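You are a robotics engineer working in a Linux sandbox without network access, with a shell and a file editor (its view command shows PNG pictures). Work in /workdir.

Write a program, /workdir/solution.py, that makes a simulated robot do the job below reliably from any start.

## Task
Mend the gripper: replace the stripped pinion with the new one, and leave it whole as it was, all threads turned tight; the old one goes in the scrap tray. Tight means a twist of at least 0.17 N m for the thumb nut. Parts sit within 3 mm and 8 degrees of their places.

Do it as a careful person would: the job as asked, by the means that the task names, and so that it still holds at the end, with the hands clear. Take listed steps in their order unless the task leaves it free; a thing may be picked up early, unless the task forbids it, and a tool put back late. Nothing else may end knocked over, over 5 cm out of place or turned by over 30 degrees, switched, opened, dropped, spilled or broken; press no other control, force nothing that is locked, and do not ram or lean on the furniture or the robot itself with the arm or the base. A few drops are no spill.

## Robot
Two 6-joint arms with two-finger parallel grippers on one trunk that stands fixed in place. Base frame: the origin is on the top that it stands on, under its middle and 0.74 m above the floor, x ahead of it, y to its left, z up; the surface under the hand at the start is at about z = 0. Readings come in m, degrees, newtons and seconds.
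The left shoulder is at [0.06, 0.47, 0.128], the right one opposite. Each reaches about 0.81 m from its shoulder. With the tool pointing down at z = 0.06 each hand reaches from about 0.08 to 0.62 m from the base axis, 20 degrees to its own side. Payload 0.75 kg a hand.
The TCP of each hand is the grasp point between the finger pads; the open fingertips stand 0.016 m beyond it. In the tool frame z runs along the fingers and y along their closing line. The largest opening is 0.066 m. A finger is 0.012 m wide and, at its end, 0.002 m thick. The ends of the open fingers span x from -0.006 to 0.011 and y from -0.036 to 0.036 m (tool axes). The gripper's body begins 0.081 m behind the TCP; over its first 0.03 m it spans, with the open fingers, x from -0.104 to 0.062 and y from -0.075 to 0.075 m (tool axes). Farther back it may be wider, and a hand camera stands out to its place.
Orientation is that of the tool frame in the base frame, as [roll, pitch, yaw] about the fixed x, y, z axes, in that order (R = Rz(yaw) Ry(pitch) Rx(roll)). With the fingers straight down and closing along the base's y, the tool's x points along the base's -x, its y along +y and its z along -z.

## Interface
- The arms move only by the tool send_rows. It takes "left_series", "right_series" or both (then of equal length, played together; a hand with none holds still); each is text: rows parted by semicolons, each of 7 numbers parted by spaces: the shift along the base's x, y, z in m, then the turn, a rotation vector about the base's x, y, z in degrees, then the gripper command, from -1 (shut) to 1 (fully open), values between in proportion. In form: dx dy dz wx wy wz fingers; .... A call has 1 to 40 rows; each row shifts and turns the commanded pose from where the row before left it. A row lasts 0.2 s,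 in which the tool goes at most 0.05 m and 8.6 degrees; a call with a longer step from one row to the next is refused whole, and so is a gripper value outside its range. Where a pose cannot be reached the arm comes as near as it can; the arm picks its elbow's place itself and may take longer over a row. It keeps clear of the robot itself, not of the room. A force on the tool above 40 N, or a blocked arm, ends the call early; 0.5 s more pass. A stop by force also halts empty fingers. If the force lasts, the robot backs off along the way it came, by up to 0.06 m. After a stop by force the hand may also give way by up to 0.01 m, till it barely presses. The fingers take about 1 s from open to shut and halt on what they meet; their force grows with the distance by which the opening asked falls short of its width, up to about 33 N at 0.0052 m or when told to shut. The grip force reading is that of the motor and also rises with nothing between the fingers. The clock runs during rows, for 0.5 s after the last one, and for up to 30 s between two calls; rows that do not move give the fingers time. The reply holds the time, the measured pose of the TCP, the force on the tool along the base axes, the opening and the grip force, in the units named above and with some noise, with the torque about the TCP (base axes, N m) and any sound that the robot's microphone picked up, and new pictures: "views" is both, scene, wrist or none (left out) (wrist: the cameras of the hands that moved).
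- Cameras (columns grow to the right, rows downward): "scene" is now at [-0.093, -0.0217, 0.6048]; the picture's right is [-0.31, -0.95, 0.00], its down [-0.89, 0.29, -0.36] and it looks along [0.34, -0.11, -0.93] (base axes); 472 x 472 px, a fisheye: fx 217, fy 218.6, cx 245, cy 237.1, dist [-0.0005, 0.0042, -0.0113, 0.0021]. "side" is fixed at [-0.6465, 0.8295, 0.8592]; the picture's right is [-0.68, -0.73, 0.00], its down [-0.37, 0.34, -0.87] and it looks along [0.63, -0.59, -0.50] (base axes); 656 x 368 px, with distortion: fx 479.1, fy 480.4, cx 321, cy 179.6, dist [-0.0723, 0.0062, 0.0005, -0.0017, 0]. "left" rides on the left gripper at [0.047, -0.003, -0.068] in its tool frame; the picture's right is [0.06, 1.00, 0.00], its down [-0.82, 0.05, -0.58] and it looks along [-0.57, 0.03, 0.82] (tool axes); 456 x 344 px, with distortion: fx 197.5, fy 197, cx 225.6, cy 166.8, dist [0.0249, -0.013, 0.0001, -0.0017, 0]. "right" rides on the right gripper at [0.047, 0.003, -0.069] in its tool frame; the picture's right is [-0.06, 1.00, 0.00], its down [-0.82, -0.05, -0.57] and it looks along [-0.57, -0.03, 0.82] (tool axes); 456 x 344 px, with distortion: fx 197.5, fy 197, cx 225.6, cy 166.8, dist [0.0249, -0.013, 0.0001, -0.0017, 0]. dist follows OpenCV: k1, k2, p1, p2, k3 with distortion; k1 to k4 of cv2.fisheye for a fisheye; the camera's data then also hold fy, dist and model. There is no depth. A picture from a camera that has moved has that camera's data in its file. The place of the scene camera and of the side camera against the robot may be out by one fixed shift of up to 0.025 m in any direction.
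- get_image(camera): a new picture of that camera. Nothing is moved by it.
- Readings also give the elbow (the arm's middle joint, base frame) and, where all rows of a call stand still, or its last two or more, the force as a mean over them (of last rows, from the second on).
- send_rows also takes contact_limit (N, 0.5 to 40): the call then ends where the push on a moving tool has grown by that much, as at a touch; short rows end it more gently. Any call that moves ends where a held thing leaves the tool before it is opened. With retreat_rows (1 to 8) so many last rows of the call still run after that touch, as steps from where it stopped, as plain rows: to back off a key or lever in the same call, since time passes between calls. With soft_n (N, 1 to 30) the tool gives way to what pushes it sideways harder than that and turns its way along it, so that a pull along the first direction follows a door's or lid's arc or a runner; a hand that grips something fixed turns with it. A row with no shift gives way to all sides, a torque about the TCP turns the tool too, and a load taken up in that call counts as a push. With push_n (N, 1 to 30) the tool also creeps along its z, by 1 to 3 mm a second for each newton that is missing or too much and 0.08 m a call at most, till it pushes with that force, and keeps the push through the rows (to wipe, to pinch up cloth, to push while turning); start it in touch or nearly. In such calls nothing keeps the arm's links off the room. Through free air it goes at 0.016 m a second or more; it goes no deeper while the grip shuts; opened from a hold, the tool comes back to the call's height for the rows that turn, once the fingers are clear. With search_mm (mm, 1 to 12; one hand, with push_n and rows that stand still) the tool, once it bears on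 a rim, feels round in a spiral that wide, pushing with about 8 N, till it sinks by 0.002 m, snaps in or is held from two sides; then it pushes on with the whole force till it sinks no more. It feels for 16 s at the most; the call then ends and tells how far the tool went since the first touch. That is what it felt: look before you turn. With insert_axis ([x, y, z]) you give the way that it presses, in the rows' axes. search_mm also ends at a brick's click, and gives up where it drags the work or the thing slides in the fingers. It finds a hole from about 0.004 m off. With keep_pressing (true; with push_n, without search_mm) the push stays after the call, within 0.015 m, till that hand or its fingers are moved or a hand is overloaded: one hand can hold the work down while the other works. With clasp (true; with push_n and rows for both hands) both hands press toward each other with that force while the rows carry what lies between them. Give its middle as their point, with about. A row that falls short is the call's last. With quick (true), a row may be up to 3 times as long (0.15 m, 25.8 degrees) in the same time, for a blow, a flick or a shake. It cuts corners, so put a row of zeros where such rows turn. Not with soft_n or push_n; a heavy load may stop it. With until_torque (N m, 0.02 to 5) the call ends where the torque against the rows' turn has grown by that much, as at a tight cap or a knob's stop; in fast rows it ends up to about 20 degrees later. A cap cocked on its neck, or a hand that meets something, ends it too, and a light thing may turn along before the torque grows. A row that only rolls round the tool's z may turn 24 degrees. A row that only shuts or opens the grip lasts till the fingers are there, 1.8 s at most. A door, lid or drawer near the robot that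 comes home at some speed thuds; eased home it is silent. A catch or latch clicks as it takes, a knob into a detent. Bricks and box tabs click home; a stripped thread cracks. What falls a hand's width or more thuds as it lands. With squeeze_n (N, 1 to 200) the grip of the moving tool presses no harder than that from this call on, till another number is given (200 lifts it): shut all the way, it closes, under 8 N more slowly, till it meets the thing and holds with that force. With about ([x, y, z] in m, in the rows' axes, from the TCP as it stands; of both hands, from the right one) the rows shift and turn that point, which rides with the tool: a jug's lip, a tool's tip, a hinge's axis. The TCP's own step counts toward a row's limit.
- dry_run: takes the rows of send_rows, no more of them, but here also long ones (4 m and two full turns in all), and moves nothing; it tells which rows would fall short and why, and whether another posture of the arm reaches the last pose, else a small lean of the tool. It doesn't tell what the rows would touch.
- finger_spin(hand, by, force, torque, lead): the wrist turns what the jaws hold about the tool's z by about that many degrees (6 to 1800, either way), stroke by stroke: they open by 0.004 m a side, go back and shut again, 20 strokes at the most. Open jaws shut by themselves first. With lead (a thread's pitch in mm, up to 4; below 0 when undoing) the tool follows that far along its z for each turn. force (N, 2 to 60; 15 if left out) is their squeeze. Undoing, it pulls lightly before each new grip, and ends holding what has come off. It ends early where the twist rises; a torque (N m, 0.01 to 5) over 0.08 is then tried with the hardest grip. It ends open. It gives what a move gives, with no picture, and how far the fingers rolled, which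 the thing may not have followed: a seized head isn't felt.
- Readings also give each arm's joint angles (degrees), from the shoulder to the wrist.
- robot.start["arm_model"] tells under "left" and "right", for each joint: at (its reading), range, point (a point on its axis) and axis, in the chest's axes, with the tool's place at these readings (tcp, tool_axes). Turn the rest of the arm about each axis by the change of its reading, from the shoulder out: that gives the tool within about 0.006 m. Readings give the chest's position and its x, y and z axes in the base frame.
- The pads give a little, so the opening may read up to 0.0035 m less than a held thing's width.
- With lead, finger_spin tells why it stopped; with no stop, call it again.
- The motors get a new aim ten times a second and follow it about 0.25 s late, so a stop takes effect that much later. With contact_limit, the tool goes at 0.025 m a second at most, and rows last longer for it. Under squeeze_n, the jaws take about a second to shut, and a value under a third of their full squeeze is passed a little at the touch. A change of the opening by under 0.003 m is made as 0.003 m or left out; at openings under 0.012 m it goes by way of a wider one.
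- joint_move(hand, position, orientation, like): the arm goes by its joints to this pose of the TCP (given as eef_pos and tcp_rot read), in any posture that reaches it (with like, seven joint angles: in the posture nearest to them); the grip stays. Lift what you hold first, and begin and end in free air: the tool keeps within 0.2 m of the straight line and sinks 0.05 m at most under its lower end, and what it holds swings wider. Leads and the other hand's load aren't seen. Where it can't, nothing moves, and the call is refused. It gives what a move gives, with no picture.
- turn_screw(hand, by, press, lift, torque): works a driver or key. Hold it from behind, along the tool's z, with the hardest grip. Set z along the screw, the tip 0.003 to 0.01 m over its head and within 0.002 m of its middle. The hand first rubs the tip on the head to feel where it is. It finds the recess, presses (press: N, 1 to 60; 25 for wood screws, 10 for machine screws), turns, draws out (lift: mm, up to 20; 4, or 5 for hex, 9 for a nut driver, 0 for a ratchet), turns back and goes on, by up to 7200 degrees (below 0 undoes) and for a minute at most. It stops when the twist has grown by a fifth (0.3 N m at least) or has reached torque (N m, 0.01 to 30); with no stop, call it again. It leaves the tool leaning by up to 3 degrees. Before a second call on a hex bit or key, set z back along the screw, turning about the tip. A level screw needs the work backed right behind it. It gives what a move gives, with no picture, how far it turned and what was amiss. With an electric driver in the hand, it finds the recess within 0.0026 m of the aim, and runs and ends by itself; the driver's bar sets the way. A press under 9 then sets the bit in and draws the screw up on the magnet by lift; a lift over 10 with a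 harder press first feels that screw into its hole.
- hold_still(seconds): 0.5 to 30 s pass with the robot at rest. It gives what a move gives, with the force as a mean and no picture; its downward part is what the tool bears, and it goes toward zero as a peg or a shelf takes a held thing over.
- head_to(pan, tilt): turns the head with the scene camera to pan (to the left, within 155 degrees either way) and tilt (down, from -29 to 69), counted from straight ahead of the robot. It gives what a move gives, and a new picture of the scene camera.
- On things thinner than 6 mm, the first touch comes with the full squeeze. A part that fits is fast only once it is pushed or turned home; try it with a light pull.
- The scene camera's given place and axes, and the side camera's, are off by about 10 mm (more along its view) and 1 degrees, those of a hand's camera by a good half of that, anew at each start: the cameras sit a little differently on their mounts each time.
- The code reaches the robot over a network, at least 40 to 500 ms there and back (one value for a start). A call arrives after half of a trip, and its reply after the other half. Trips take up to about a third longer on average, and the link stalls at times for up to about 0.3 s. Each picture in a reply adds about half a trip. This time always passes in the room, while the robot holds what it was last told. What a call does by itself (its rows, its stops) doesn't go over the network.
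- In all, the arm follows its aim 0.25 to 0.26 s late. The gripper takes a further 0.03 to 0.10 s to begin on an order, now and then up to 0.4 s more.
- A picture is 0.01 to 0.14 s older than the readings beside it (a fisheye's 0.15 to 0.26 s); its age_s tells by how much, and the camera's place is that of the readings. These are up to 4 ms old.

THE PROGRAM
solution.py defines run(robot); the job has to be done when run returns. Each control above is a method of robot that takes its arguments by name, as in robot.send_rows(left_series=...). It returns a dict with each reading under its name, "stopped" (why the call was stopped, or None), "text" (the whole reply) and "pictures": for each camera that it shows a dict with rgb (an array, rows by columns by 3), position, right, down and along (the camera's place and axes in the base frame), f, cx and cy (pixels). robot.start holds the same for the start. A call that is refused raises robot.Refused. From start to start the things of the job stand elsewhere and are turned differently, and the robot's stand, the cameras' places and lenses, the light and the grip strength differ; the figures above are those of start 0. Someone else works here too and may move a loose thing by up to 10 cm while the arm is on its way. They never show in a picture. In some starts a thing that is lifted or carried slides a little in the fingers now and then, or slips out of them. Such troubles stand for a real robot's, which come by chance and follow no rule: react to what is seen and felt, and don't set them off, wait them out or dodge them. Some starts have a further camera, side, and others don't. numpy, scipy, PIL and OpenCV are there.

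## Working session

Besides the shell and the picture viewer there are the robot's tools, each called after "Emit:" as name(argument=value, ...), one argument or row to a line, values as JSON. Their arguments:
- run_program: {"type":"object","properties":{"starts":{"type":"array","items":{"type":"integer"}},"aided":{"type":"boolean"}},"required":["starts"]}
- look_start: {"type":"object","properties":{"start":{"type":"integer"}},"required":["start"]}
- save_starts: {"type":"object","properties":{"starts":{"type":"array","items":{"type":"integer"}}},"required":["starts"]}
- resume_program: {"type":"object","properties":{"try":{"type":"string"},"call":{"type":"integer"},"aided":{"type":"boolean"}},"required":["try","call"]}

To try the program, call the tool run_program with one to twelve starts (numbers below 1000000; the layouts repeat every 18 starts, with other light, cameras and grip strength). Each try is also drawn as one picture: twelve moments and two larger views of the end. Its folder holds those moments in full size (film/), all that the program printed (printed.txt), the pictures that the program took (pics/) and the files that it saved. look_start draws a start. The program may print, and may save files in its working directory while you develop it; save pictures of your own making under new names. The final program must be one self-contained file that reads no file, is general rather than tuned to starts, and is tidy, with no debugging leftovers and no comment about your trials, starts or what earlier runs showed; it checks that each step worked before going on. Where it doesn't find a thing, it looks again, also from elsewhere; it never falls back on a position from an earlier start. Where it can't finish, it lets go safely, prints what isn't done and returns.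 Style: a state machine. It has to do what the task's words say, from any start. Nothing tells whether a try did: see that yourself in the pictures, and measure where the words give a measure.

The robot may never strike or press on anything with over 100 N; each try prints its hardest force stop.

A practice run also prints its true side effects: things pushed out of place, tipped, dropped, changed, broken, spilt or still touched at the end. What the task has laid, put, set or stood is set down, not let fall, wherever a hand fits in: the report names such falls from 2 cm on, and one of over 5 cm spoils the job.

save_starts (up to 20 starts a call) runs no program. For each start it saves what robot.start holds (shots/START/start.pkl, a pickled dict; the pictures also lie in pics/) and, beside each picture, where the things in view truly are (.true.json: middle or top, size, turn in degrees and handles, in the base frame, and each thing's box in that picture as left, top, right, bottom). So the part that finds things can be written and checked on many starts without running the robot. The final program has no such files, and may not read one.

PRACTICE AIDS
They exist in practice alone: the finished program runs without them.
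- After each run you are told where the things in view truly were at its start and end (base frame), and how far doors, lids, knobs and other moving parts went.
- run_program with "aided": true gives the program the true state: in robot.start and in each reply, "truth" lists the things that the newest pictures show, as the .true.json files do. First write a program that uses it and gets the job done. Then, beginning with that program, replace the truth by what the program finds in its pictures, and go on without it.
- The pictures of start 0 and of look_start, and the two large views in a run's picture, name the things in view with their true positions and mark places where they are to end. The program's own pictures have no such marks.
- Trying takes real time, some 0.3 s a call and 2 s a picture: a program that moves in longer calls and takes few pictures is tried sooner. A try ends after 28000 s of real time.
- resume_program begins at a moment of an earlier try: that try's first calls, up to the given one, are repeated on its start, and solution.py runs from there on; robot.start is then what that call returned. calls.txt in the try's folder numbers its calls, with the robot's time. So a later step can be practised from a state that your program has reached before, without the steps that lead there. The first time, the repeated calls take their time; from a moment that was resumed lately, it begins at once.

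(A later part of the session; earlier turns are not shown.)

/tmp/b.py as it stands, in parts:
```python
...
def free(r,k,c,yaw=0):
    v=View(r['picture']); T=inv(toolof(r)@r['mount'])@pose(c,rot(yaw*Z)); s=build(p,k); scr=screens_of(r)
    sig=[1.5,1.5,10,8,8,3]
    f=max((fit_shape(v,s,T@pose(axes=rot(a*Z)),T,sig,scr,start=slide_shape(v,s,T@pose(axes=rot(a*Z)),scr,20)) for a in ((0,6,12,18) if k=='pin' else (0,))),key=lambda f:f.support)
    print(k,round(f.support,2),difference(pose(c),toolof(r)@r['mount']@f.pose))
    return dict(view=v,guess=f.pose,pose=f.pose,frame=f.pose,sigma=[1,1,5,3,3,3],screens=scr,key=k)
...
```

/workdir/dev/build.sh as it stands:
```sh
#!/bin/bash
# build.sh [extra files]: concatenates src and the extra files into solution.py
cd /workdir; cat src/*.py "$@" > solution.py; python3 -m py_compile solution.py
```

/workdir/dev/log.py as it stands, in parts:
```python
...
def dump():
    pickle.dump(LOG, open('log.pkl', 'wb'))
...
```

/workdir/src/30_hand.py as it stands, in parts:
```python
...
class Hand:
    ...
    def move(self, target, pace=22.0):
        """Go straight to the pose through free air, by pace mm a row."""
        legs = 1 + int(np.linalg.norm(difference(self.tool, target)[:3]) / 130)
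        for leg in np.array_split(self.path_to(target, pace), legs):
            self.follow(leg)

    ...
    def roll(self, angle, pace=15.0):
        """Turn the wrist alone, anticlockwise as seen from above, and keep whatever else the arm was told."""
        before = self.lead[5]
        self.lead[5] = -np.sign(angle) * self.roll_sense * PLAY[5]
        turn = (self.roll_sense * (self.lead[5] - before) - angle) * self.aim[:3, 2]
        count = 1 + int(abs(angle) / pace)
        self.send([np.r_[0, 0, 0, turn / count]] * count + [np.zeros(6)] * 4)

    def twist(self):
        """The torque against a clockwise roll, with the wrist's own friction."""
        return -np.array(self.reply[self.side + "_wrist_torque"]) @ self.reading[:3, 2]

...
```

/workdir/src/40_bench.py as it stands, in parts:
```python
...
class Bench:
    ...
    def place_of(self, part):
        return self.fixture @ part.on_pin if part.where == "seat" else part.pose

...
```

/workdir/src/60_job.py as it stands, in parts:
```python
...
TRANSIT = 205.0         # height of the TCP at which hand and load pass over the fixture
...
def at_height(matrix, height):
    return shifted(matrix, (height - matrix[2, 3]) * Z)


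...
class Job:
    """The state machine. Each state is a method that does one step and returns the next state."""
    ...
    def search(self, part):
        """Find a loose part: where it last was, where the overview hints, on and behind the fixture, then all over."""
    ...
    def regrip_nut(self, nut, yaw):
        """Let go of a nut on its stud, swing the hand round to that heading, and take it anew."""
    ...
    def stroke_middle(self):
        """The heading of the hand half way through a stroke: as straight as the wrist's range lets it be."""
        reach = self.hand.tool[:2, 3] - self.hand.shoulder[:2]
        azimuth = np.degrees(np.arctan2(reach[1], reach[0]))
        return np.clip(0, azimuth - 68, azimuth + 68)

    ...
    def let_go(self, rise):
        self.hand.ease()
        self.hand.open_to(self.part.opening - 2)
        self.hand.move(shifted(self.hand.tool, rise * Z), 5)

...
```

Emit:
run_program(
  starts=[201,202,203,204,210,211,212,213,214,215,217,218],
  aided=true,
)

```text
start 201: the program ran to its end; ended at 2020 s after 1153 calls; force stops 0; side effects: none; picture: runs/021_start201/film.png
truly, at the start (base frame, m): new pinion middle [0.286, 0.071, 0.01], turned 100.0 degrees; bridge plate middle [0.19, -0.02, 0.11], turned -90.0 degrees; thumb nut middle [0.154, -0.02, 0.124], turned -90.0 degrees; thumb nut middle [0.226, -0.02, 0.124], turned -90.0 degrees; stripped pinion middle [0.19, -0.02, 0.084], turned -90.0 degrees; scrap tray top [0.3, -0.323, 0.004], turned -98.0 degrees; leaflet middle [0.49, -0.075, 0.133], turned -94.0 degrees; scrap tray middle [0.3, -0.323, 0.016], turned -98.0 degrees; peg stand middle [0.21, 0.22, 0.012], turned -90.0 degrees
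truly, at the end (base frame, m): new pinion middle [0.19, -0.02, 0.084], turned 115.0 degrees; bridge plate middle [0.191, -0.019, 0.11], turned -90.0 degrees; thumb nut middle [0.154, -0.02, 0.124], turned 53.0 degrees; thumb nut middle [0.226, -0.02, 0.124], turned 138.0 degrees; stripped pinion middle [0.299, -0.32, 0.014], turned -139.0 degrees; scrap tray top [0.3, -0.323, 0.004], turned -98.0 degrees; scrap tray middle [0.3, -0.323, 0.016], turned -98.0 degrees; peg stand middle [0.21, 0.22, 0.012], turned -90.0 degrees; light switch rocker middle [0.636, -0.536, 0.453], turned to 7.0 degrees (shut -7.0, open 7.0); second light switch rocker middle [0.636, -0.563, 0.453], turned to 7.0 degrees (shut -7.0, open 7.0)
truly, parts that move: light switch rocker turns from -7 (shut) to 7 (open) degrees: 7 at the start, 7 to 7 on the way, 7 at the end; second light switch rocker turns from -7 (shut) to 7 (open) degrees: 7 at the start, 7 to 7 on the way, 7 at the end
left 0 looks 154 calls 1153 real 1807 cpu 92

start 202: the program ran to its end; ended at 2153 s after 1118 calls; force stops 0; side effects: none; picture: runs/021_start202/film.png
truly, at the start (base frame, m): new pinion middle [0.238, 0.217, 0.01], turned 164.0 degrees; bridge plate middle [0.14, 0.03, 0.11], turned -90.0 degrees; thumb nut middle [0.104, 0.03, 0.124], turned -90.0 degrees; thumb nut middle [0.176, 0.03, 0.124], turned -90.0 degrees; scrap tray top [0.152, -0.21, 0.004], turned -116.0 degrees; leaflet middle [0.392, 0.046, 0.133], turned -87.0 degrees; peg stand middle [0.16, 0.27, 0.012], turned -90.0 degrees; scrap tray middle [0.152, -0.21, 0.016], turned -116.0 degrees
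truly, at the end (base frame, m): new pinion middle [0.14, 0.03, 0.084], turned -63.0 degrees; bridge plate middle [0.139, 0.03, 0.11], turned -90.0 degrees; thumb nut middle [0.104, 0.03, 0.124], turned -77.0 degrees; thumb nut middle [0.176, 0.03, 0.124], turned -47.0 degrees; stripped pinion middle [0.152, -0.208, 0.014], turned -130.0 degrees; scrap tray top [0.153, -0.209, 0.004], turned -116.0 degrees; peg stand middle [0.16, 0.27, 0.012], turned -90.0 degrees; scrap tray middle [0.153, -0.209, 0.016], turned -116.0 degrees; light switch rocker middle [0.586, -0.486, 0.453], turned to 7.0 degrees (shut -7.0, open 7.0); second light switch rocker middle [0.586, -0.513, 0.453], turned to 7.0 degrees (shut -7.0, open 7.0); leaflet middle [0.392, 0.046, 0.133], turned -87.0 degrees
truly, parts that move: light switch rocker turns from -7 (shut) to 7 (open) degrees: 7 at the start, 7 to 7 on the way, 7 at the end; second light switch rocker turns from -7 (shut) to 7 (open) degrees: 7 at the start, 7 to 7 on the way, 7 at the end
left 0 looks 153 calls 1118 real 1928 cpu 66

start 203: the program ran to its end; ended at 2515 s after 1184 calls; force stops 0; side effects: none; picture: runs/021_start203/film.png
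truly, at the start (base frame, m): new pinion middle [0.232, 0.005, 0.01], turned -78.0 degrees; bridge plate middle [0.14, 0.03, 0.11], turned -90.0 degrees; thumb nut middle [0.104, 0.03, 0.124], turned -90.0 degrees; thumb nut middle [0.176, 0.03, 0.124], turned -90.0 degrees; stripped pinion middle [0.14, 0.03, 0.084], turned -90.0 degrees; scrap tray top [0.151, -0.142, 0.004], turned -80.0 degrees; leaflet middle [0.382, -0.055, 0.133], turned -87.0 degrees; scrap tray middle [0.151, -0.142, 0.016], turned -80.0 degrees; peg stand middle [0.16, 0.27, 0.012], turned -90.0 degrees
truly, at the end (base frame, m): new pinion middle [0.14, 0.03, 0.084], turned 66.0 degrees; bridge plate middle [0.141, 0.03, 0.11], turned -90.0 degrees; thumb nut middle [0.104, 0.03, 0.124], turned 172.0 degrees; thumb nut middle [0.176, 0.03, 0.124], turned 171.0 degrees; stripped pinion middle [0.152, -0.138, 0.014], turned -169.0 degrees; scrap tray top [0.151, -0.142, 0.004], turned -80.0 degrees; peg stand middle [0.16, 0.27, 0.012], turned -90.0 degrees; light switch rocker middle [0.586, -0.486, 0.453], turned to 7.0 degrees (shut -7.0, open 7.0); second light switch rocker middle [0.586, -0.513, 0.453], turned to 7.0 degrees (shut -7.0, open 7.0); scrap tray middle [0.151, -0.142, 0.016], turned -80.0 degrees; leaflet middle [0.382, -0.055, 0.133], turned -87.0 degrees
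truly, parts that move: light switch rocker turns from -7 (shut) to 7 (open) degrees: 7 at the start, 7 to 7 on the way, 7 at the end; second light switch rocker turns from -7 (shut) to 7 (open) degrees: 7 at the start, 7 to 7 on the way, 7 at the end
pick_up: the new pinion isn't where it was
left 0 looks 158 calls 1184 real 2261 cpu 142

start 204: the program ran to its end; ended at 2643 s after 1263 calls; force stops 0; side effects: none; picture: runs/021_start204/film.png
truly, at the start (base frame, m): new pinion middle [0.279, 0.019, 0.01], turned -83.0 degrees; brass bush middle [0.19, 0.03, 0.1], turned -90.0 degrees; bridge plate middle [0.19, 0.03, 0.11], turned -90.0 degrees; thumb nut middle [0.154, 0.03, 0.124], turned -90.0 degrees; thumb nut middle [0.226, 0.03, 0.124], turned -90.0 degrees; stripped pinion middle [0.19, 0.03, 0.084], turned -90.0 degrees; scrap tray top [0.298, -0.202, 0.004], turned -104.0 degrees; scrap tray middle [0.298, -0.202, 0.016], turned -104.0 degrees; leaflet middle [0.513, -0.022, 0.133], turned -90.0 degrees; peg stand middle [0.21, 0.27, 0.012], turned -90.0 degrees
truly, at the end (base frame, m): new pinion middle [0.19, 0.03, 0.084], turned -12.0 degrees; brass bush middle [0.19, 0.03, 0.1], turned -116.0 degrees; bridge plate middle [0.19, 0.031, 0.11], turned -90.0 degrees; thumb nut middle [0.154, 0.03, 0.124], turned 109.0 degrees; thumb nut middle [0.226, 0.03, 0.124], turned 126.0 degrees; stripped pinion middle [0.297, -0.204, 0.014], turned -52.0 degrees; scrap tray top [0.299, -0.202, 0.004], turned -104.0 degrees; peg stand middle [0.21, 0.27, 0.012], turned -90.0 degrees; scrap tray middle [0.299, -0.202, 0.016], turned -104.0 degrees; light switch rocker middle [0.636, -0.486, 0.453], turned to 7.0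 degrees (shut -7.0, open 7.0); second light switch rocker middle [0.636, -0.513, 0.453], turned to 7.0 degrees (shut -7.0, open 7.0)
truly, parts that move: light switch rocker turns from -7 (shut) to 7 (open) degrees: 7 at the start, 7 to 7 on the way, 7 at the end; second light switch rocker turns from -7 (shut) to 7 (open) degrees: 7 at the start, 7 to 7 on the way, 7 at the end
left 0 looks 169 calls 1263 real 2318 cpu 99

start 210: the program ran to its end; ended at 2026 s after 1114 calls; force stops 0; side effects: none; picture: runs/021_start210/film.png
truly, at the start (base frame, m): new pinion middle [0.07, 0.24, 0.01], turned 91.0 degrees; bridge plate middle [0.14, 0.03, 0.11], turned -90.0 degrees; thumb nut middle [0.104, 0.03, 0.124], turned -90.0 degrees; thumb nut middle [0.176, 0.03, 0.124], turned -90.0 degrees; stripped pinion middle [0.14, 0.03, 0.084], turned -90.0 degrees; scrap tray top [0.076, -0.236, 0.004], turned -113.0 degrees; leaflet middle [0.377, -0.021, 0.133], turned -79.0 degrees; peg stand middle [0.16, 0.27, 0.012], turned -90.0 degrees; scrap tray middle [0.076, -0.236, 0.016], turned -113.0 degrees
truly, at the end (base frame, m): new pinion middle [0.14, 0.03, 0.084], turned 115.0 degrees; bridge plate middle [0.14, 0.031, 0.11], turned -90.0 degrees; thumb nut middle [0.104, 0.03, 0.124], turned -94.0 degrees; thumb nut middle [0.176, 0.03, 0.124], turned -26.0 degrees; stripped pinion middle [0.075, -0.235, 0.014], turned -50.0 degrees; scrap tray top [0.076, -0.236, 0.004], turned -113.0 degrees; peg stand middle [0.16, 0.27, 0.012], turned -90.0 degrees; scrap tray middle [0.076, -0.236, 0.016], turned -113.0 degrees; light switch rocker middle [0.586, -0.486, 0.453], turned to 7.0 degrees (shut -7.0, open 7.0);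 second light switch rocker middle [0.586, -0.513, 0.453], turned to 7.0 degrees (shut -7.0, open 7.0)
truly, parts that move: light switch rocker turns from -7 (shut) to 7 (open) degrees: 7 at the start, 7 to 7 on the way, 7 at the end; second light switch rocker turns from -7 (shut) to 7 (open) degrees: 7 at the start, 7 to 7 on the way, 7 at the end
left 0 looks 152 calls 1114 real 1828 cpu 66

start 211: the program ran to its end; ended at 2139 s after 1180 calls; force stops 0; side effects: none; picture: runs/021_start211/film.png
truly, at the start (base frame, m): new pinion middle [0.274, 0.192, 0.01], turned -156.0 degrees; bridge plate middle [0.19, -0.02, 0.11], turned -90.0 degrees; thumb nut middle [0.154, -0.02, 0.124], turned -90.0 degrees; thumb nut middle [0.226, -0.02, 0.124], turned -90.0 degrees; scrap tray top [0.104, -0.241, 0.004], turned -93.0 degrees; leaflet middle [0.497, -0.055, 0.133], turned -81.0 degrees; peg stand middle [0.21, 0.22, 0.012], turned -90.0 degrees; scrap tray middle [0.104, -0.241, 0.016], turned -93.0 degrees
truly, at the end (base frame, m): new pinion middle [0.19, -0.02, 0.084], turned -91.0 degrees; bridge plate middle [0.19, -0.019, 0.11], turned -90.0 degrees; thumb nut middle [0.154, -0.02, 0.124], turned -170.0 degrees; thumb nut middle [0.226, -0.02, 0.124], turned 138.0 degrees; stripped pinion middle [0.101, -0.24, 0.014], turned -130.0 degrees; scrap tray top [0.104, -0.241, 0.004], turned -93.0 degrees; peg stand middle [0.21, 0.22, 0.012], turned -90.0 degrees; scrap tray middle [0.104, -0.241, 0.016], turned -93.0 degrees; light switch rocker middle [0.636, -0.536, 0.453], turned to 7.0 degrees (shut -7.0, open 7.0); second light switch rocker middle [0.636, -0.563, 0.453], turned to 7.0 degrees (shut -7.0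, open 7.0)
truly, parts that move: light switch rocker turns from -7 (shut) to 7 (open) degrees: 7 at the start, 7 to 7 on the way, 7 at the end; second light switch rocker turns from -7 (shut) to 7 (open) degrees: 7 at the start, 7 to 7 on the way, 7 at the end
left 0 looks 159 calls 1180 real 1914 cpu 78

start 212: the program ran to its end; ended at 2013 s after 1158 calls; force stops 0; side effects: none; picture: runs/021_start212/film.png
truly, at the start (base frame, m): new pinion middle [0.172, 0.264, 0.01], turned 22.0 degrees; bridge plate middle [0.14, -0.07, 0.11], turned -90.0 degrees; thumb nut middle [0.104, -0.07, 0.124], turned -90.0 degrees; thumb nut middle [0.176, -0.07, 0.124], turned -90.0 degrees; scrap tray top [0.048, -0.27, 0.004], turned -86.0 degrees; leaflet middle [0.339, 0.021, 0.133], turned -98.0 degrees; light switch rocker middle [0.586, -0.586, 0.453], turned to 7.0 degrees (shut -7.0, open 7.0); scrap tray middle [0.048, -0.27, 0.016], turned -86.0 degrees; second light switch rocker middle [0.586, -0.613, 0.453], turned to 7.0 degrees (shut -7.0, open 7.0)
truly, at the end (base frame, m): new pinion middle [0.14, -0.07, 0.084], turned 63.0 degrees; bridge plate middle [0.14, -0.069, 0.11], turned -90.0 degrees; thumb nut middle [0.104, -0.07, 0.124], turned -54.0 degrees; thumb nut middle [0.176, -0.07, 0.124], turned 82.0 degrees; stripped pinion middle [0.046, -0.267, 0.014], turned -69.0 degrees; scrap tray top [0.048, -0.27, 0.004], turned -86.0 degrees; scrap tray middle [0.048, -0.27, 0.016], turned -86.0 degrees; peg stand middle [0.16, 0.17, 0.012], turned -90.0 degrees; light switch rocker middle [0.586, -0.586, 0.453], turned to 7.0 degrees (shut -7.0, open 7.0); second light switch rocker middle [0.586, -0.613,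 0.453], turned to 7.0 degrees (shut -7.0, open 7.0)
truly, parts that move: light switch rocker turns from -7 (shut) to 7 (open) degrees: 7 at the start, 7 to 7 on the way, 7 at the end; second light switch rocker turns from -7 (shut) to 7 (open) degrees: 7 at the start, 7 to 7 on the way, 7 at the end
pick_up: the near thumb nut isn't where it was
left 0 looks 155 calls 1158 real 1917 cpu 76

start 213: the program ran to its end; ended at 2456 s after 1119 calls; force stops 0; side effects: none; picture: runs/021_start213/film.png
truly, at the start (base frame, m): new pinion middle [0.229, 0.228, 0.01], turned -108.0 degrees; bridge plate middle [0.14, -0.07, 0.11], turned -90.0 degrees; thumb nut middle [0.104, -0.07, 0.124], turned -90.0 degrees; thumb nut middle [0.176, -0.07, 0.124], turned -90.0 degrees; scrap tray top [0.04, -0.23, 0.004], turned -114.0 degrees; light switch rocker middle [0.586, -0.586, 0.453], turned to 7.0 degrees (shut -7.0, open 7.0); leaflet middle [0.417, -0.05, 0.133], turned -81.0 degrees; second light switch rocker middle [0.586, -0.613, 0.453], turned to 7.0 degrees (shut -7.0, open 7.0); scrap tray middle [0.04, -0.23, 0.016], turned -114.0 degrees
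truly, at the end (base frame, m): new pinion middle [0.14, -0.07, 0.084], turned -116.0 degrees; bridge plate middle [0.139, -0.071, 0.11], turned -90.0 degrees; thumb nut middle [0.104, -0.07, 0.124], turned -55.0 degrees; thumb nut middle [0.176, -0.07, 0.124], turned 111.0 degrees; stripped pinion middle [0.039, -0.232, 0.014], turned -49.0 degrees; scrap tray top [0.04, -0.229, 0.004], turned -114.0 degrees; peg stand middle [0.16, 0.17, 0.012], turned -90.0 degrees; light switch rocker middle [0.586, -0.586, 0.453], turned to 7.0 degrees (shut -7.0, open 7.0); scrap tray middle [0.04, -0.229, 0.016], turned -114.0 degrees; second light switch rocker middle [0.586, -0.613, 0.453], turned to 7.0 degrees (shut -7.0, open 7.0)
truly, parts that move: light switch rocker turns from -7 (shut) to 7 (open) degrees: 7 at the start, 7 to 7 on the way, 7 at the end; second light switch rocker turns from -7 (shut) to 7 (open) degrees: 7 at the start, 7 to 7 on the way, 7 at the end
left 0 looks 154 calls 1119 real 2137 cpu 71

start 214: the program ran to its end; ended at 2253 s after 1274 calls; force stops 0; side effects: none; picture: runs/021_start214/film.png
truly, at the start (base frame, m): new pinion middle [0.314, 0.184, 0.01], turned -168.0 degrees; bridge plate middle [0.19, -0.02, 0.11], turned -90.0 degrees; thumb nut middle [0.154, -0.02, 0.124], turned -90.0 degrees; thumb nut middle [0.226, -0.02, 0.124], turned -90.0 degrees; stripped pinion middle [0.19, -0.02, 0.084], turned -90.0 degrees; scrap tray top [0.175, -0.232, 0.004], turned -98.0 degrees; leaflet middle [0.409, -0.104, 0.133], turned -85.0 degrees; peg stand middle [0.21, 0.22, 0.012], turned -90.0 degrees; scrap tray middle [0.175, -0.232, 0.016], turned -98.0 degrees
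truly, at the end (base frame, m): new pinion middle [0.19, -0.02, 0.084], turned 115.0 degrees; bridge plate middle [0.191, -0.02, 0.11], turned -90.0 degrees; thumb nut middle [0.154, -0.02, 0.124], turned 108.0 degrees; thumb nut middle [0.226, -0.02, 0.124], turned -70.0 degrees; stripped pinion middle [0.179, -0.231, 0.014], turned -50.0 degrees; scrap tray top [0.176, -0.232, 0.004], turned -98.0 degrees; scrap tray middle [0.176, -0.232, 0.016], turned -98.0 degrees; peg stand middle [0.21, 0.22, 0.012], turned -90.0 degrees; leaflet middle [0.409, -0.104, 0.133], turned -85.0 degrees; light switch rocker middle [0.636, -0.536, 0.453], turned to 7.0 degrees (shut -7.0, open 7.0); second light switch rocker middle [0.636, -0.563, 0.453], turned to 7.0 degrees (shut -7.0, open 7.0)
truly, parts that move: light switch rocker turns from -7 (shut) to 7 (open) degrees: 7 at the start, 7 to 7 on the way, 7 at the end; second light switch rocker turns from -7 (shut) to 7 (open) degrees: 7 at the start, 7 to 7 on the way, 7 at the end
left 0 looks 169 calls 1274 real 2060 cpu 144

start 215: the program ran to its end; ended at 2358 s after 1225 calls; force stops 0; side effects: none; picture: runs/021_start215/film.png
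truly, at the start (base frame, m): new pinion middle [0.284, 0.333, 0.01], turned -128.0 degrees; bridge plate middle [0.19, 0.03, 0.11], turned -90.0 degrees; thumb nut middle [0.154, 0.03, 0.124], turned -90.0 degrees; thumb nut middle [0.226, 0.03, 0.124], turned -90.0 degrees; stripped pinion middle [0.19, 0.03, 0.084], turned -90.0 degrees; scrap tray top [0.182, -0.272, 0.004], turned -103.0 degrees; leaflet middle [0.488, 0.039, 0.133], turned -91.0 degrees; peg stand middle [0.21, 0.27, 0.012], turned -90.0 degrees; scrap tray middle [0.182, -0.272, 0.016], turned -103.0 degrees
truly, at the end (base frame, m): new pinion middle [0.19, 0.03, 0.084], turned -91.0 degrees; brass bush middle [0.19, 0.03, 0.1], turned 39.0 degrees; bridge plate middle [0.191, 0.03, 0.11], turned -90.0 degrees; thumb nut middle [0.154, 0.03, 0.124], turned 75.0 degrees; thumb nut middle [0.226, 0.03, 0.124], turned 155.0 degrees; stripped pinion middle [0.183, -0.27, 0.014], turned -5.0 degrees; scrap tray top [0.182, -0.272, 0.004], turned -103.0 degrees; peg stand middle [0.21, 0.27, 0.012], turned -90.0 degrees; scrap tray middle [0.182, -0.272, 0.016], turned -103.0 degrees; light switch rocker middle [0.636, -0.486, 0.453], turned to 7.0 degrees (shut -7.0, open 7.0); second light switch rocker middle [0.636, -0.513, 0.453], turned to 7.0 degrees (shut -7.0, open 7.0)
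truly, parts that move: light switch rocker turns from -7 (shut) to 7 (open) degrees: 7 at the start, 7 to 7 on the way, 7 at the end; second light switch rocker turns from -7 (shut) to 7 (open) degrees: 7 at the start, 7 to 7 on the way, 7 at the end
left 0 looks 166 calls 1225 real 2233 cpu 109

start 217: the program ran to its end; ended at 2366 s after 1115 calls; force stops 0; side effects: none; picture: runs/021_start217/film.png
truly, at the start (base frame, m): new pinion middle [0.26, 0.109, 0.01], turned -78.0 degrees; bridge plate middle [0.14, 0.03, 0.11], turned -90.0 degrees; thumb nut middle [0.104, 0.03, 0.124], turned -90.0 degrees; thumb nut middle [0.176, 0.03, 0.124], turned -90.0 degrees; stripped pinion middle [0.14, 0.03, 0.084], turned -90.0 degrees; scrap tray top [0.153, -0.272, 0.004], turned -56.0 degrees; leaflet middle [0.44, 0.159, 0.133], turned -102.0 degrees; scrap tray middle [0.153, -0.272, 0.016], turned -56.0 degrees; peg stand middle [0.16, 0.27, 0.012], turned -90.0 degrees
truly, at the end (base frame, m): new pinion middle [0.14, 0.03, 0.084], turned -38.0 degrees; bridge plate middle [0.141, 0.03, 0.11], turned -90.0 degrees; thumb nut middle [0.104, 0.03, 0.124], turned -90.0 degrees; thumb nut middle [0.176, 0.03, 0.124], turned -94.0 degrees; stripped pinion middle [0.154, -0.271, 0.014], turned -80.0 degrees; scrap tray top [0.153, -0.271, 0.004], turned -56.0 degrees; scrap tray middle [0.153, -0.271, 0.016], turned -56.0 degrees; peg stand middle [0.16, 0.27, 0.012], turned -90.0 degrees; light switch rocker middle [0.586, -0.486, 0.453], turned to 7.0 degrees (shut -7.0, open 7.0); second light switch rocker middle [0.586, -0.513, 0.453], turned to 7.0 degrees (shut -7.0, open 7.0); leaflet middle [0.44, 0.159, 0.133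], turned -102.0 degrees
truly, parts that move: light switch rocker turns from -7 (shut) to 7 (open) degrees: 7 at the start, 7 to 7 on the way, 7 at the end; second light switch rocker turns from -7 (shut) to 7 (open) degrees: 7 at the start, 7 to 7 on the way, 7 at the end
left 0 looks 151 calls 1115 real 2136 cpu 62

start 218: the program ran to its end; ended at 2365 s after 1226 calls; force stops 0; side effects: none; picture: runs/021_start218/film.png
truly, at the start (base frame, m): new pinion middle [0.291, 0.056, 0.017], turned 42.0 degrees; brass bush middle [0.19, -0.02, 0.1], turned -90.0 degrees; bridge plate middle [0.19, -0.02, 0.11], turned -90.0 degrees; thumb nut middle [0.154, -0.02, 0.124], turned -90.0 degrees; thumb nut middle [0.226, -0.02, 0.124], turned -90.0 degrees; stripped pinion middle [0.19, -0.02, 0.084], turned -90.0 degrees; scrap tray top [0.103, -0.177, 0.004], turned -121.0 degrees; peg stand middle [0.274, 0.108, 0.012], turned -106.0 degrees; leaflet middle [0.49, 0.021, 0.133], turned -98.0 degrees; scrap tray middle [0.103, -0.177, 0.016], turned -121.0 degrees; light switch rocker middle [0.636, -0.536, 0.453], turned to 7.0 degrees (shut -7.0, open 7.0)
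truly, at the end (base frame, m): new pinion middle [0.19, -0.02, 0.084], turned 65.0 degrees; brass bush middle [0.19, -0.02, 0.1], turned -14.0 degrees; bridge plate middle [0.191, -0.019, 0.11], turned -90.0 degrees; thumb nut middle [0.154, -0.02, 0.124], turned 139.0 degrees; thumb nut middle [0.226, -0.02, 0.124], turned 107.0 degrees; stripped pinion middle [0.104, -0.175, 0.014], turned -51.0 degrees; scrap tray top [0.103, -0.176, 0.004], turned -121.0 degrees; scrap tray middle [0.103, -0.176, 0.016], turned -121.0 degrees; peg stand middle [0.274, 0.108, 0.012], turned -106.0 degrees; light switch rocker middle [0.636, -0.536, 0.453], turned to 7.0 degrees (shut -7.0, open 7.0); second light switch rocker middle [0.636, -0.563, 0.453], turned to 7.0 degrees (shut -7.0, open 7.0)
truly, parts that move: light switch rocker turns from -7 (shut) to 7 (open) degrees: 7 at the start, 7 to 7 on the way, 7 at the end; second light switch rocker turns from -7 (shut) to 7 (open) degrees: 7 at the start, 7 to 7 on the way, 7 at the end
left 0 looks 162 calls 1226 real 2266 cpu 165
```

```bash
cd /workdir && cp -r src dev/src021 && cat > dev/tw.py <<'EOF'
import re,glob,sys
for run in sorted(glob.glob('/workdir/runs/%s_*'%sys.argv[1])):
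    st='';out=[];cur=None
    for l in open(run+'/log.txt'):
        if l.startswith('STATE'):
            st=l.split()[2]
            if st=='tighten': cur=[]; out.append(cur)
        m=re.search(r'gap ([\d.]+) .* tw ([-\d.]+)',l)
        if m and st=='tighten':
            cur.append(m.group(2).replace('0.','.') if float(m.group(1))<27 else '|')
    for c in out: print(run[-3:],re.sub(r'(\| )+','| ',' '.join(c))[-170:])
EOF
python3 dev/tw.py 021; grep -h "TEXT" runs/021_*/log.txt | sed 's/[0-9.]\+/N/g' | sort | uniq -c | sort -rn | head; head -30 dev/exp3.py dev/exp4.py | cut -c1-160
```

```text
201 .02 | -.00 .22 .16 .11 .33 .36
201 .02 | .01 .27 .27 .30 .33 .31 .27 .29 .29 .17 .12 .36 .41
202 -.02 | .06 .31 .25 .24 .26 .22 .18 .15 .22 .36 .35
202 -.04 | -.01 .28 .29 .28 .22 .20 .24 .06 .23 .32 .36
203 -.03 | .01 .20 .20 .20 .24 .28 .31 .31 .34 .40
203 -.04 | -.04 .25 .30 .34 .31 .26 .23 .08 .21 .30 .34 .37
204 -.01 | -.01 .30 .27 .32 .26 .18 .13 .07 .36 .35
204 .02 | -.03 .19 .04 .25 .34 .35
210 .03 | -.02 .35 .40
210 -.01 | -.03 .14 .17 .16 .24 .24 .25 .29 .34 .32
211 .00 | .02 .21 .27 .31 .26 .36 .37
211 .00 | .01 .26 .35 .45
212 -.00 | -.01 .22 .25 .34 .32
212 .02 | -.01 .37 .43
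213 -.12 | -.05 .17 .24 .32 .35
213 -.01 | .00 .28 .34 .38
214 -.03 | -.04 .24 .30 .20 .37 .27 .34 .30 .22 .18 .18 .15 .27 .37 .42
214 .04 | .02 .27 .30 .32 .31 .34 .41
215 .02 | .07 .25 .28 .31 .28 .27 .24 .23 .20 .14 .09 .40 .39
215 -.03 | .07 .22 .20 .35 .30 .37 .42
217 .03 | .02 .26 .31 .32 .33
217 -.01 | .00 .16 .18 .23 .25 .30 .29 .27 .26 .18 .02 .25 .30 .36 .41
218 -.02 | .00 .23 .29 .32 .34
218 -.01 | -.03 .20 .23 .18 .18 .10 .34 .39
==> dev/exp3.py <==
def run(robot):
    try:
        R = Hand(robot, 'right'); restore(R, '009_start7', 1); R.grip=-1
        R.open_to(34); R.sync(); R.roll(180); R.shut()
        z = R.aim[:3,2]
        def step(a, n=1):
            R.send([np.r_[0,0,0,a*z]]*n+[np.zeros(6)]*5)
            r = robot.get_image(camera='right')
            print('%.1f:%.2f' % (R.reply['right_joint angles'][6], R.reply['right_wrist_torque'][2]), [(t['yaw'], t['centre'][2]) for t in r['truth'] if t['name
        for k in range(22): step(4, 2)
    finally:
        dump()

==> dev/exp4.py <==

import pickle
np.set_printoptions(precision=2, suppress=True, linewidth=200)
def run(robot):
    rec = []
    h = Hand(robot, "right"); h.sync()
    def go(q, n=5, rest=3, tag=''):
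        q0 = h.solve(h.aim, h.joints); aim = h.aim; steps = []
        for s in np.arange(1, n + 1) / n:
            new = h.forward(q0 + s * (q - q0))[0]; steps.append(difference(aim, new)); aim = new
        h.send(steps + [np.zeros(6)] * rest)
        note(tag)
    def note(tag):
        rec.append((tag, h.reply['t'], h.solve(h.aim, h.joints), h.joints.copy(), h.reply['right_wrist_force'], h.reading[:3, 3].copy()))
    for place in ((150, 0, 215), (220, -280, 120)):
        h.move(pose((*place[:2], 230), DOWN)); h.move(pose(place, DOWN))
        q = h.solve(h.aim, h.joints); A = np.array([1.5, -2.5, -2, 2, 2, 2])
        for k in range(2):
            go(q + A, tag='up'); h.send([np.zeros(6)] * 3); note('wait'); h.send([np.zeros(6)] * 15); note('wait')
            go(q - A, tag='down'); h.send([np.zeros(6)] * 3); note('wait'); h.send([np.zeros(6)] * 15); note('wait')
        for s in np.r_[np.linspace(-1, 0.6, 9)[1:], np.linspace(0.6, -1, 9)[1:]]:
            go(q + s * A, n=2, tag='step')
    pickle.dump(rec, open('rec.pkl', 'wb'))
```

View /workdir/runs/021_start218/film.png

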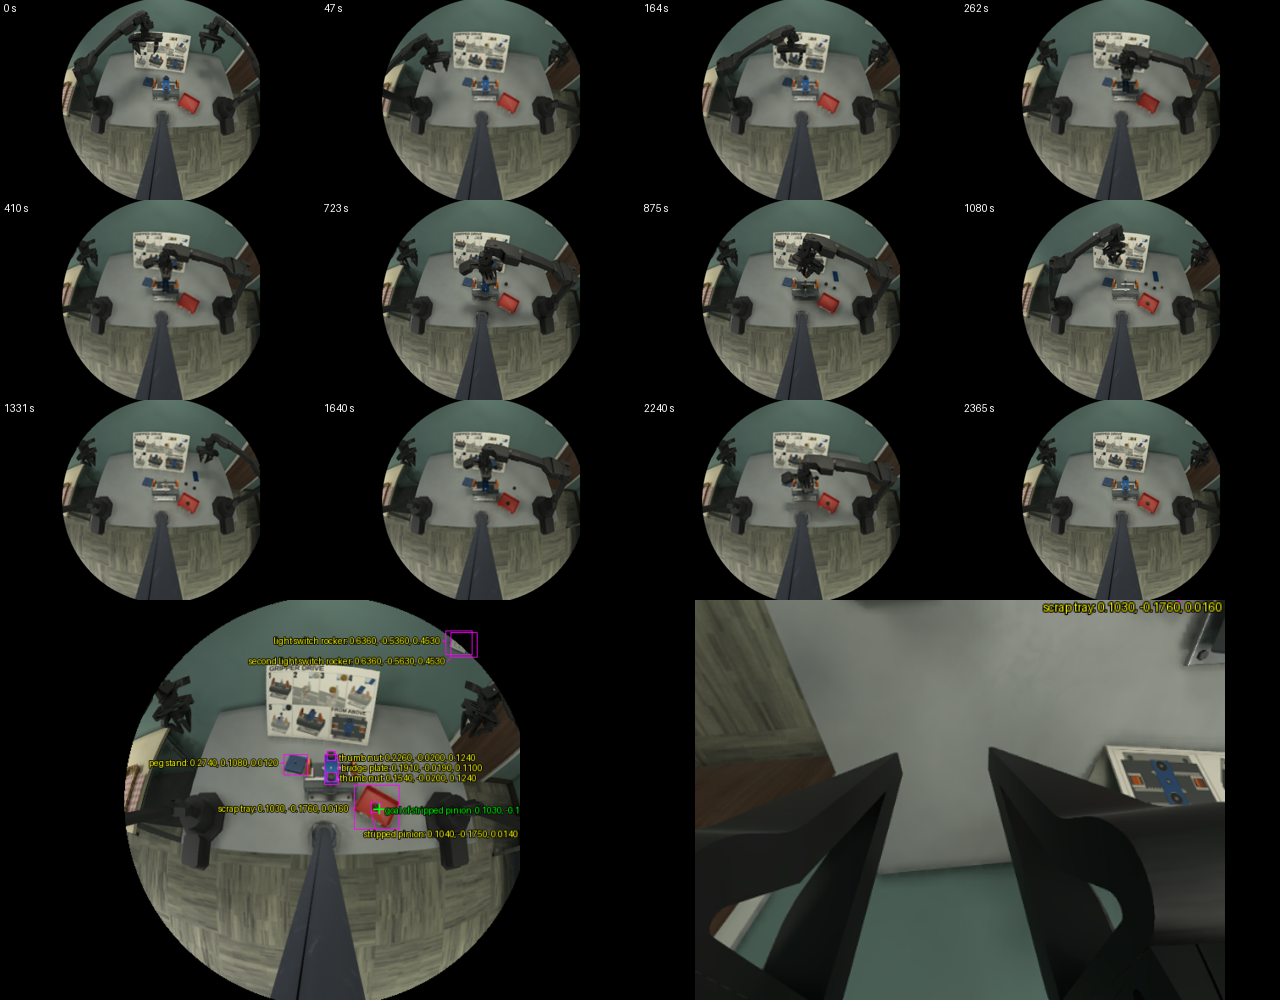

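```bash
cd /workdir && cat > dev/exp6.py <<'EOF'

# ---- break-away torque before and after tightening (practice only)
def _yaw(self):
    r = self.robot.get_image(camera='right'); p = self.bench.place_of(self.part)[:2, 3]
    ts = sorted((t for t in r.get('truth') or [] if t['name'] == 'thumb nut'), key=lambda t: np.linalg.norm(1000 * np.array(t['centre'][:2]) - p))
    return ts[0]['yaw'] if ts else 999
def _break(self, tag):
    hand, nut = self.hand, self.part
    self.regrip_nut(nut, self.stroke_middle() - 45); y0 = _yaw(self); out = []; free = []
    for k in range(30):
        hand.roll(1.5); d = (_yaw(self) - y0 + 180) % 360 - 180
        out.append('%.2f/%d' % (-hand.twist(), d))
        if d > 14: break
    for k in range(10): hand.roll(5); free.append(-hand.twist())
    print(tag, ' '.join(out).replace('0.', '.'), 'free %.3f' % np.mean(free[4:]))
def _unscrew(self):
    _break(self, 'orig'); self.hand.roll(60); self.plan[0] = (self.part, 'seat')
    return self.screw
def _release(self):
    _break(self, 'mine'); self.let_go(25); self.plan.clear(); self.hand.move(at_height(self.hand.tool, TRANSIT), 10)
    return self.finish
Job.unscrew, Job.release = _unscrew, _release
Job.search = lambda self, part: None
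EOF
dev/build.sh dev/log.py dev/exp6.py
```

```text
(no output)
```

Emit:
run_program(
  starts=[220,221,222,223,224],
  aided=true,
)

```text
start 220: the program ran to its end; ended at 245 s after 167 calls; force stops 0; side effects: none; picture: runs/022_start220/film.png
truly, at the start (base frame, m): new pinion middle [0.238, 0.217, 0.01], turned 164.0 degrees; bridge plate middle [0.14, 0.03, 0.11], turned -90.0 degrees; thumb nut middle [0.104, 0.03, 0.124], turned -90.0 degrees; thumb nut middle [0.176, 0.03, 0.124], turned -90.0 degrees; stripped pinion middle [0.14, 0.03, 0.084], turned -90.0 degrees; scrap tray top [0.152, -0.21, 0.004], turned -116.0 degrees; leaflet middle [0.392, 0.046, 0.133], turned -87.0 degrees; scrap tray middle [0.152, -0.21, 0.016], turned -116.0 degrees; peg stand middle [0.16, 0.27, 0.012], turned -90.0 degrees
truly, at the end (base frame, m): new pinion middle [0.238, 0.217, 0.01], turned 164.0 degrees; bridge plate middle [0.14, 0.03, 0.11], turned -90.0 degrees; thumb nut middle [0.104, 0.03, 0.124], turned -90.0 degrees; thumb nut middle [0.176, 0.03, 0.124], turned -55.0 degrees; stripped pinion middle [0.14, 0.03, 0.084], turned -90.0 degrees; scrap tray top [0.152, -0.21, 0.004], turned -116.0 degrees; peg stand middle [0.16, 0.27, 0.012], turned -90.0 degrees; scrap tray middle [0.152, -0.21, 0.016], turned -116.0 degrees; light switch rocker middle [0.586, -0.486, 0.453], turned to 7.0 degrees (shut -7.0, open 7.0); second light switch rocker middle [0.586, -0.513, 0.453], turned to 7.0 degrees (shut -7.0, open 7.0); leaflet middle [0.392, 0.046, 0.133], turned -87.0 degrees
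truly, parts that move: light switch rocker turns from -7 (shut) to 7 (open) degrees: 7 at the start, 7 to 7 on the way, 7 at the end; second light switch rocker turns from -7 (shut) to 7 (open) degrees: 7 at the start, 7 to 7 on the way, 7 at the end
orig .11/2 .10/3 .09/5 .05/6 .05/8 .07/9 .05/10 .05/12 .10/13 .09/15 free 0.060
mine .28/1 .29/2 .28/3 .27/5 .27/7 .24/8 .24/10 .21/11 .17/13 .20/14 .19/16 free 0.059
left 0 looks 12 calls 167 real 207 cpu 8

start 221: the program ran to its end; ended at 291 s after 195 calls; force stops 0; side effects: none; picture: runs/022_start221/film.png
truly, at the start (base frame, m): new pinion middle [0.232, 0.005, 0.01], turned -78.0 degrees; bridge plate middle [0.14, 0.03, 0.11], turned -90.0 degrees; thumb nut middle [0.104, 0.03, 0.124], turned -90.0 degrees; thumb nut middle [0.176, 0.03, 0.124], turned -90.0 degrees; scrap tray top [0.151, -0.142, 0.004], turned -80.0 degrees; leaflet middle [0.382, -0.055, 0.133], turned -87.0 degrees; scrap tray middle [0.151, -0.142, 0.016], turned -80.0 degrees; peg stand middle [0.16, 0.27, 0.012], turned -90.0 degrees
truly, at the end (base frame, m): new pinion middle [0.232, 0.005, 0.01], turned -78.0 degrees; bridge plate middle [0.14, 0.03, 0.11], turned -90.0 degrees; thumb nut middle [0.104, 0.03, 0.124], turned -90.0 degrees; thumb nut middle [0.176, 0.03, 0.124], turned -60.0 degrees; scrap tray top [0.151, -0.142, 0.004], turned -80.0 degrees; peg stand middle [0.16, 0.27, 0.012], turned -90.0 degrees; light switch rocker middle [0.586, -0.486, 0.453], turned to 7.0 degrees (shut -7.0, open 7.0); second light switch rocker middle [0.586, -0.513, 0.453], turned to 7.0 degrees (shut -7.0, open 7.0); scrap tray middle [0.151, -0.142, 0.016], turned -80.0 degrees; leaflet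 middle [0.382, -0.055, 0.133], turned -87.0 degrees
truly, parts that move: light switch rocker turns from -7 (shut) to 7 (open) degrees: 7 at the start, 7 to 7 on the way, 7 at the end; second light switch rocker turns from -7 (shut) to 7 (open) degrees: 7 at the start, 7 to 7 on the way, 7 at the end
orig .11/1 .09/3 .08/4 .10/6 .09/7 .07/9 .10/10 .07/11 .07/13 .08/15 free 0.051
mine .32/1 .32/2 .33/2 .33/3 .26/4 .25/4 .25/5 .26/6 .27/6 .23/7 .17/8 .19/8 .25/9 .21/9 .06/9 .08/9 .11/10 .16/10 .18/10 .21/11 .24/11 .25/12 .24/14 .19/15 free 0.069
left 0 looks 12 calls 195 real 270 cpu 7

start 222: the program ran to its end; ended at 255 s after 160 calls; force stops 0; side effects: none; picture: runs/022_start222/film.png
truly, at the start (base frame, m): new pinion middle [0.279, 0.019, 0.01], turned -83.0 degrees; bridge plate middle [0.19, 0.03, 0.11], turned -90.0 degrees; thumb nut middle [0.154, 0.03, 0.124], turned -90.0 degrees; thumb nut middle [0.226, 0.03, 0.124], turned -90.0 degrees; stripped pinion middle [0.19, 0.03, 0.084], turned -90.0 degrees; scrap tray top [0.298, -0.202, 0.004], turned -104.0 degrees; scrap tray middle [0.298, -0.202, 0.016], turned -104.0 degrees; peg stand middle [0.21, 0.27, 0.012], turned -90.0 degrees; leaflet middle [0.513, -0.022, 0.133], turned -90.0 degrees
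truly, at the end (base frame, m): new pinion middle [0.279, 0.019, 0.01], turned -83.0 degrees; bridge plate middle [0.19, 0.03, 0.11], turned -90.0 degrees; thumb nut middle [0.154, 0.03, 0.124], turned -90.0 degrees; thumb nut middle [0.226, 0.03, 0.124], turned -50.0 degrees; stripped pinion middle [0.19, 0.03, 0.084], turned -90.0 degrees; scrap tray top [0.298, -0.202, 0.004], turned -104.0 degrees; peg stand middle [0.21, 0.27, 0.012], turned -90.0 degrees; scrap tray middle [0.298, -0.202, 0.016], turned -104.0 degrees; light switch rocker middle [0.636, -0.486, 0.453], turned to 7.0 degrees (shut -7.0, open 7.0); second light switch rocker middle [0.636, -0.513, 0.453], turned to 7.0 degrees (shut -7.0, open 7.0)
truly, parts that move: light switch rocker turns from -7 (shut) to 7 (open) degrees: 7 at the start, 7 to 7 on the way, 7 at the end; second light switch rocker turns from -7 (shut) to 7 (open) degrees: 7 at the start, 7 to 7 on the way, 7 at the end
orig .10/1 .01/2 .09/4 .12/6 .09/8 .08/9 .07/10 .11/12 .04/13 .03/15 free 0.072
mine .21/0 .26/2 .21/4 .19/5 .19/6 .18/8 .18/9 .23/11 .17/13 .13/14 .16/16 free 0.050
left 0 looks 12 calls 160 real 210 cpu 10

start 223: the program ran to its end; ended at 242 s after 164 calls; force stops 0; side effects: none; picture: runs/022_start223/film.png
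truly, at the start (base frame, m): new pinion middle [0.091, 0.22, 0.01], turned -127.0 degrees; bridge plate middle [0.14, 0.03, 0.11], turned -90.0 degrees; thumb nut middle [0.104, 0.03, 0.124], turned -90.0 degrees; thumb nut middle [0.176, 0.03, 0.124], turned -90.0 degrees; stripped pinion middle [0.14, 0.03, 0.084], turned -90.0 degrees; scrap tray top [0.119, -0.185, 0.004], turned -117.0 degrees; leaflet middle [0.419, -0.015, 0.133], turned -77.0 degrees; peg stand middle [0.16, 0.27, 0.012], turned -90.0 degrees; scrap tray middle [0.119, -0.185, 0.016], turned -117.0 degrees
truly, at the end (base frame, m): new pinion middle [0.091, 0.22, 0.01], turned -127.0 degrees; bridge plate middle [0.14, 0.03, 0.11], turned -90.0 degrees; thumb nut middle [0.104, 0.03, 0.124], turned -90.0 degrees; thumb nut middle [0.176, 0.03, 0.124], turned -52.0 degrees; stripped pinion middle [0.14, 0.03, 0.084], turned -90.0 degrees; scrap tray top [0.119, -0.185, 0.004], turned -117.0 degrees; peg stand middle [0.16, 0.27, 0.012], turned -90.0 degrees; light switch rocker middle [0.586, -0.486, 0.453], turned to 7.0 degrees (shut -7.0, open 7.0); second light switch rocker middle [0.586, -0.513, 0.453], turned to 7.0 degrees (shut -7.0, open 7.0); scrap tray middle [0.119, -0.185, 0.016], turned -117.0 degrees
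truly, parts that move: light switch rocker turns from -7 (shut) to 7 (open) degrees: 7 at the start, 7 to 7 on the way, 7 at the end; second light switch rocker turns from -7 (shut) to 7 (open) degrees: 7 at the start, 7 to 7 on the way, 7 at the end
orig .11/1 .07/3 .09/4 .09/6 .08/7 .09/9 .04/10 .05/12 .05/13 .07/15 free 0.054
mine .23/1 .22/2 .21/4 .24/5 .20/7 .17/9 .17/10 .17/11 .20/13 .13/15 free 0.067
left 0 looks 12 calls 164 real 213 cpu 9

start 224: the program ran to its end; ended at 236 s after 164 calls; force stops 0; side effects: none; picture: runs/022_start224/film.png
truly, at the start (base frame, m): new pinion middle [0.209, 0.324, 0.01], turned 11.0 degrees; bridge plate middle [0.14, 0.03, 0.11], turned -90.0 degrees; thumb nut middle [0.104, 0.03, 0.124], turned -90.0 degrees; thumb nut middle [0.176, 0.03, 0.124], turned -90.0 degrees; scrap tray top [0.161, -0.261, 0.004], turned -56.0 degrees; leaflet middle [0.448, 0.095, 0.133], turned -89.0 degrees; peg stand middle [0.209, 0.268, 0.012], turned -75.0 degrees; scrap tray middle [0.161, -0.261, 0.016], turned -56.0 degrees
truly, at the end (base frame, m): new pinion middle [0.209, 0.324, 0.01], turned 11.0 degrees; bridge plate middle [0.14, 0.03, 0.11], turned -90.0 degrees; thumb nut middle [0.104, 0.03, 0.124], turned -90.0 degrees; thumb nut middle [0.176, 0.03, 0.124], turned -54.0 degrees; scrap tray top [0.161, -0.261, 0.004], turned -56.0 degrees; peg stand middle [0.209, 0.268, 0.012], turned -75.0 degrees; scrap tray middle [0.161, -0.261, 0.016], turned -56.0 degrees; light switch rocker middle [0.586, -0.486, 0.453], turned to 7.0 degrees (shut -7.0, open 7.0); second light switch rocker middle [0.586, -0.513, 0.453], turned to 7.0 degrees (shut -7.0, open 7.0); leaflet middle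 [0.448, 0.095, 0.133], turned -89.0 degrees
truly, parts that move: light switch rocker turns from -7 (shut) to 7 (open) degrees: 7 at the start, 7 to 7 on the way, 7 at the end; second light switch rocker turns from -7 (shut) to 7 (open) degrees: 7 at the start, 7 to 7 on the way, 7 at the end
orig .09/1 .10/3 .03/5 .06/6 .04/7 .05/9 .05/10 .07/12 .07/13 .08/15 free 0.063
mine .26/0 .30/2 .24/3 .27/4 .24/6 .22/7 .24/9 .20/10 .22/12 .12/13 .18/15 free 0.042
left 0 looks 12 calls 164 real 208 cpu 7
```

```bash
cd /workdir && cat > dev/exp7.py <<'EOF'

def _tighten(self):
    hand, nut = self.hand, self.part; data = []
    for k in range(5):
        self.regrip_nut(nut, self.stroke_middle() + 45 + 7 * k); out = []
        for j in range(30):
            hand.roll(-3); y = (-90 - _yaw(self) + 180) % 360 - 180
            data.append((k, j, y, hand.twist(), hand.gap, hand.reply['right_grip_force']))
            if 'heard' in hand.reply['text'] or 'crack' in hand.reply['text']: print('SOUND', hand.reply['text'][-200:], data[-1])
        d = np.array(data[-30:]); print('round', k, 'angle', d[0, 2], d[-1, 2], 'max %.2f' % d[:, 3].max(), 'gf', d[:, 5].max())
    pickle.dump(data, open('tight.pkl', 'wb'))
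    return self.release
Job.tighten = _tighten
EOF
dev/build.sh dev/log.py dev/exp6.py dev/exp7.py
```

```text
(no output)
```

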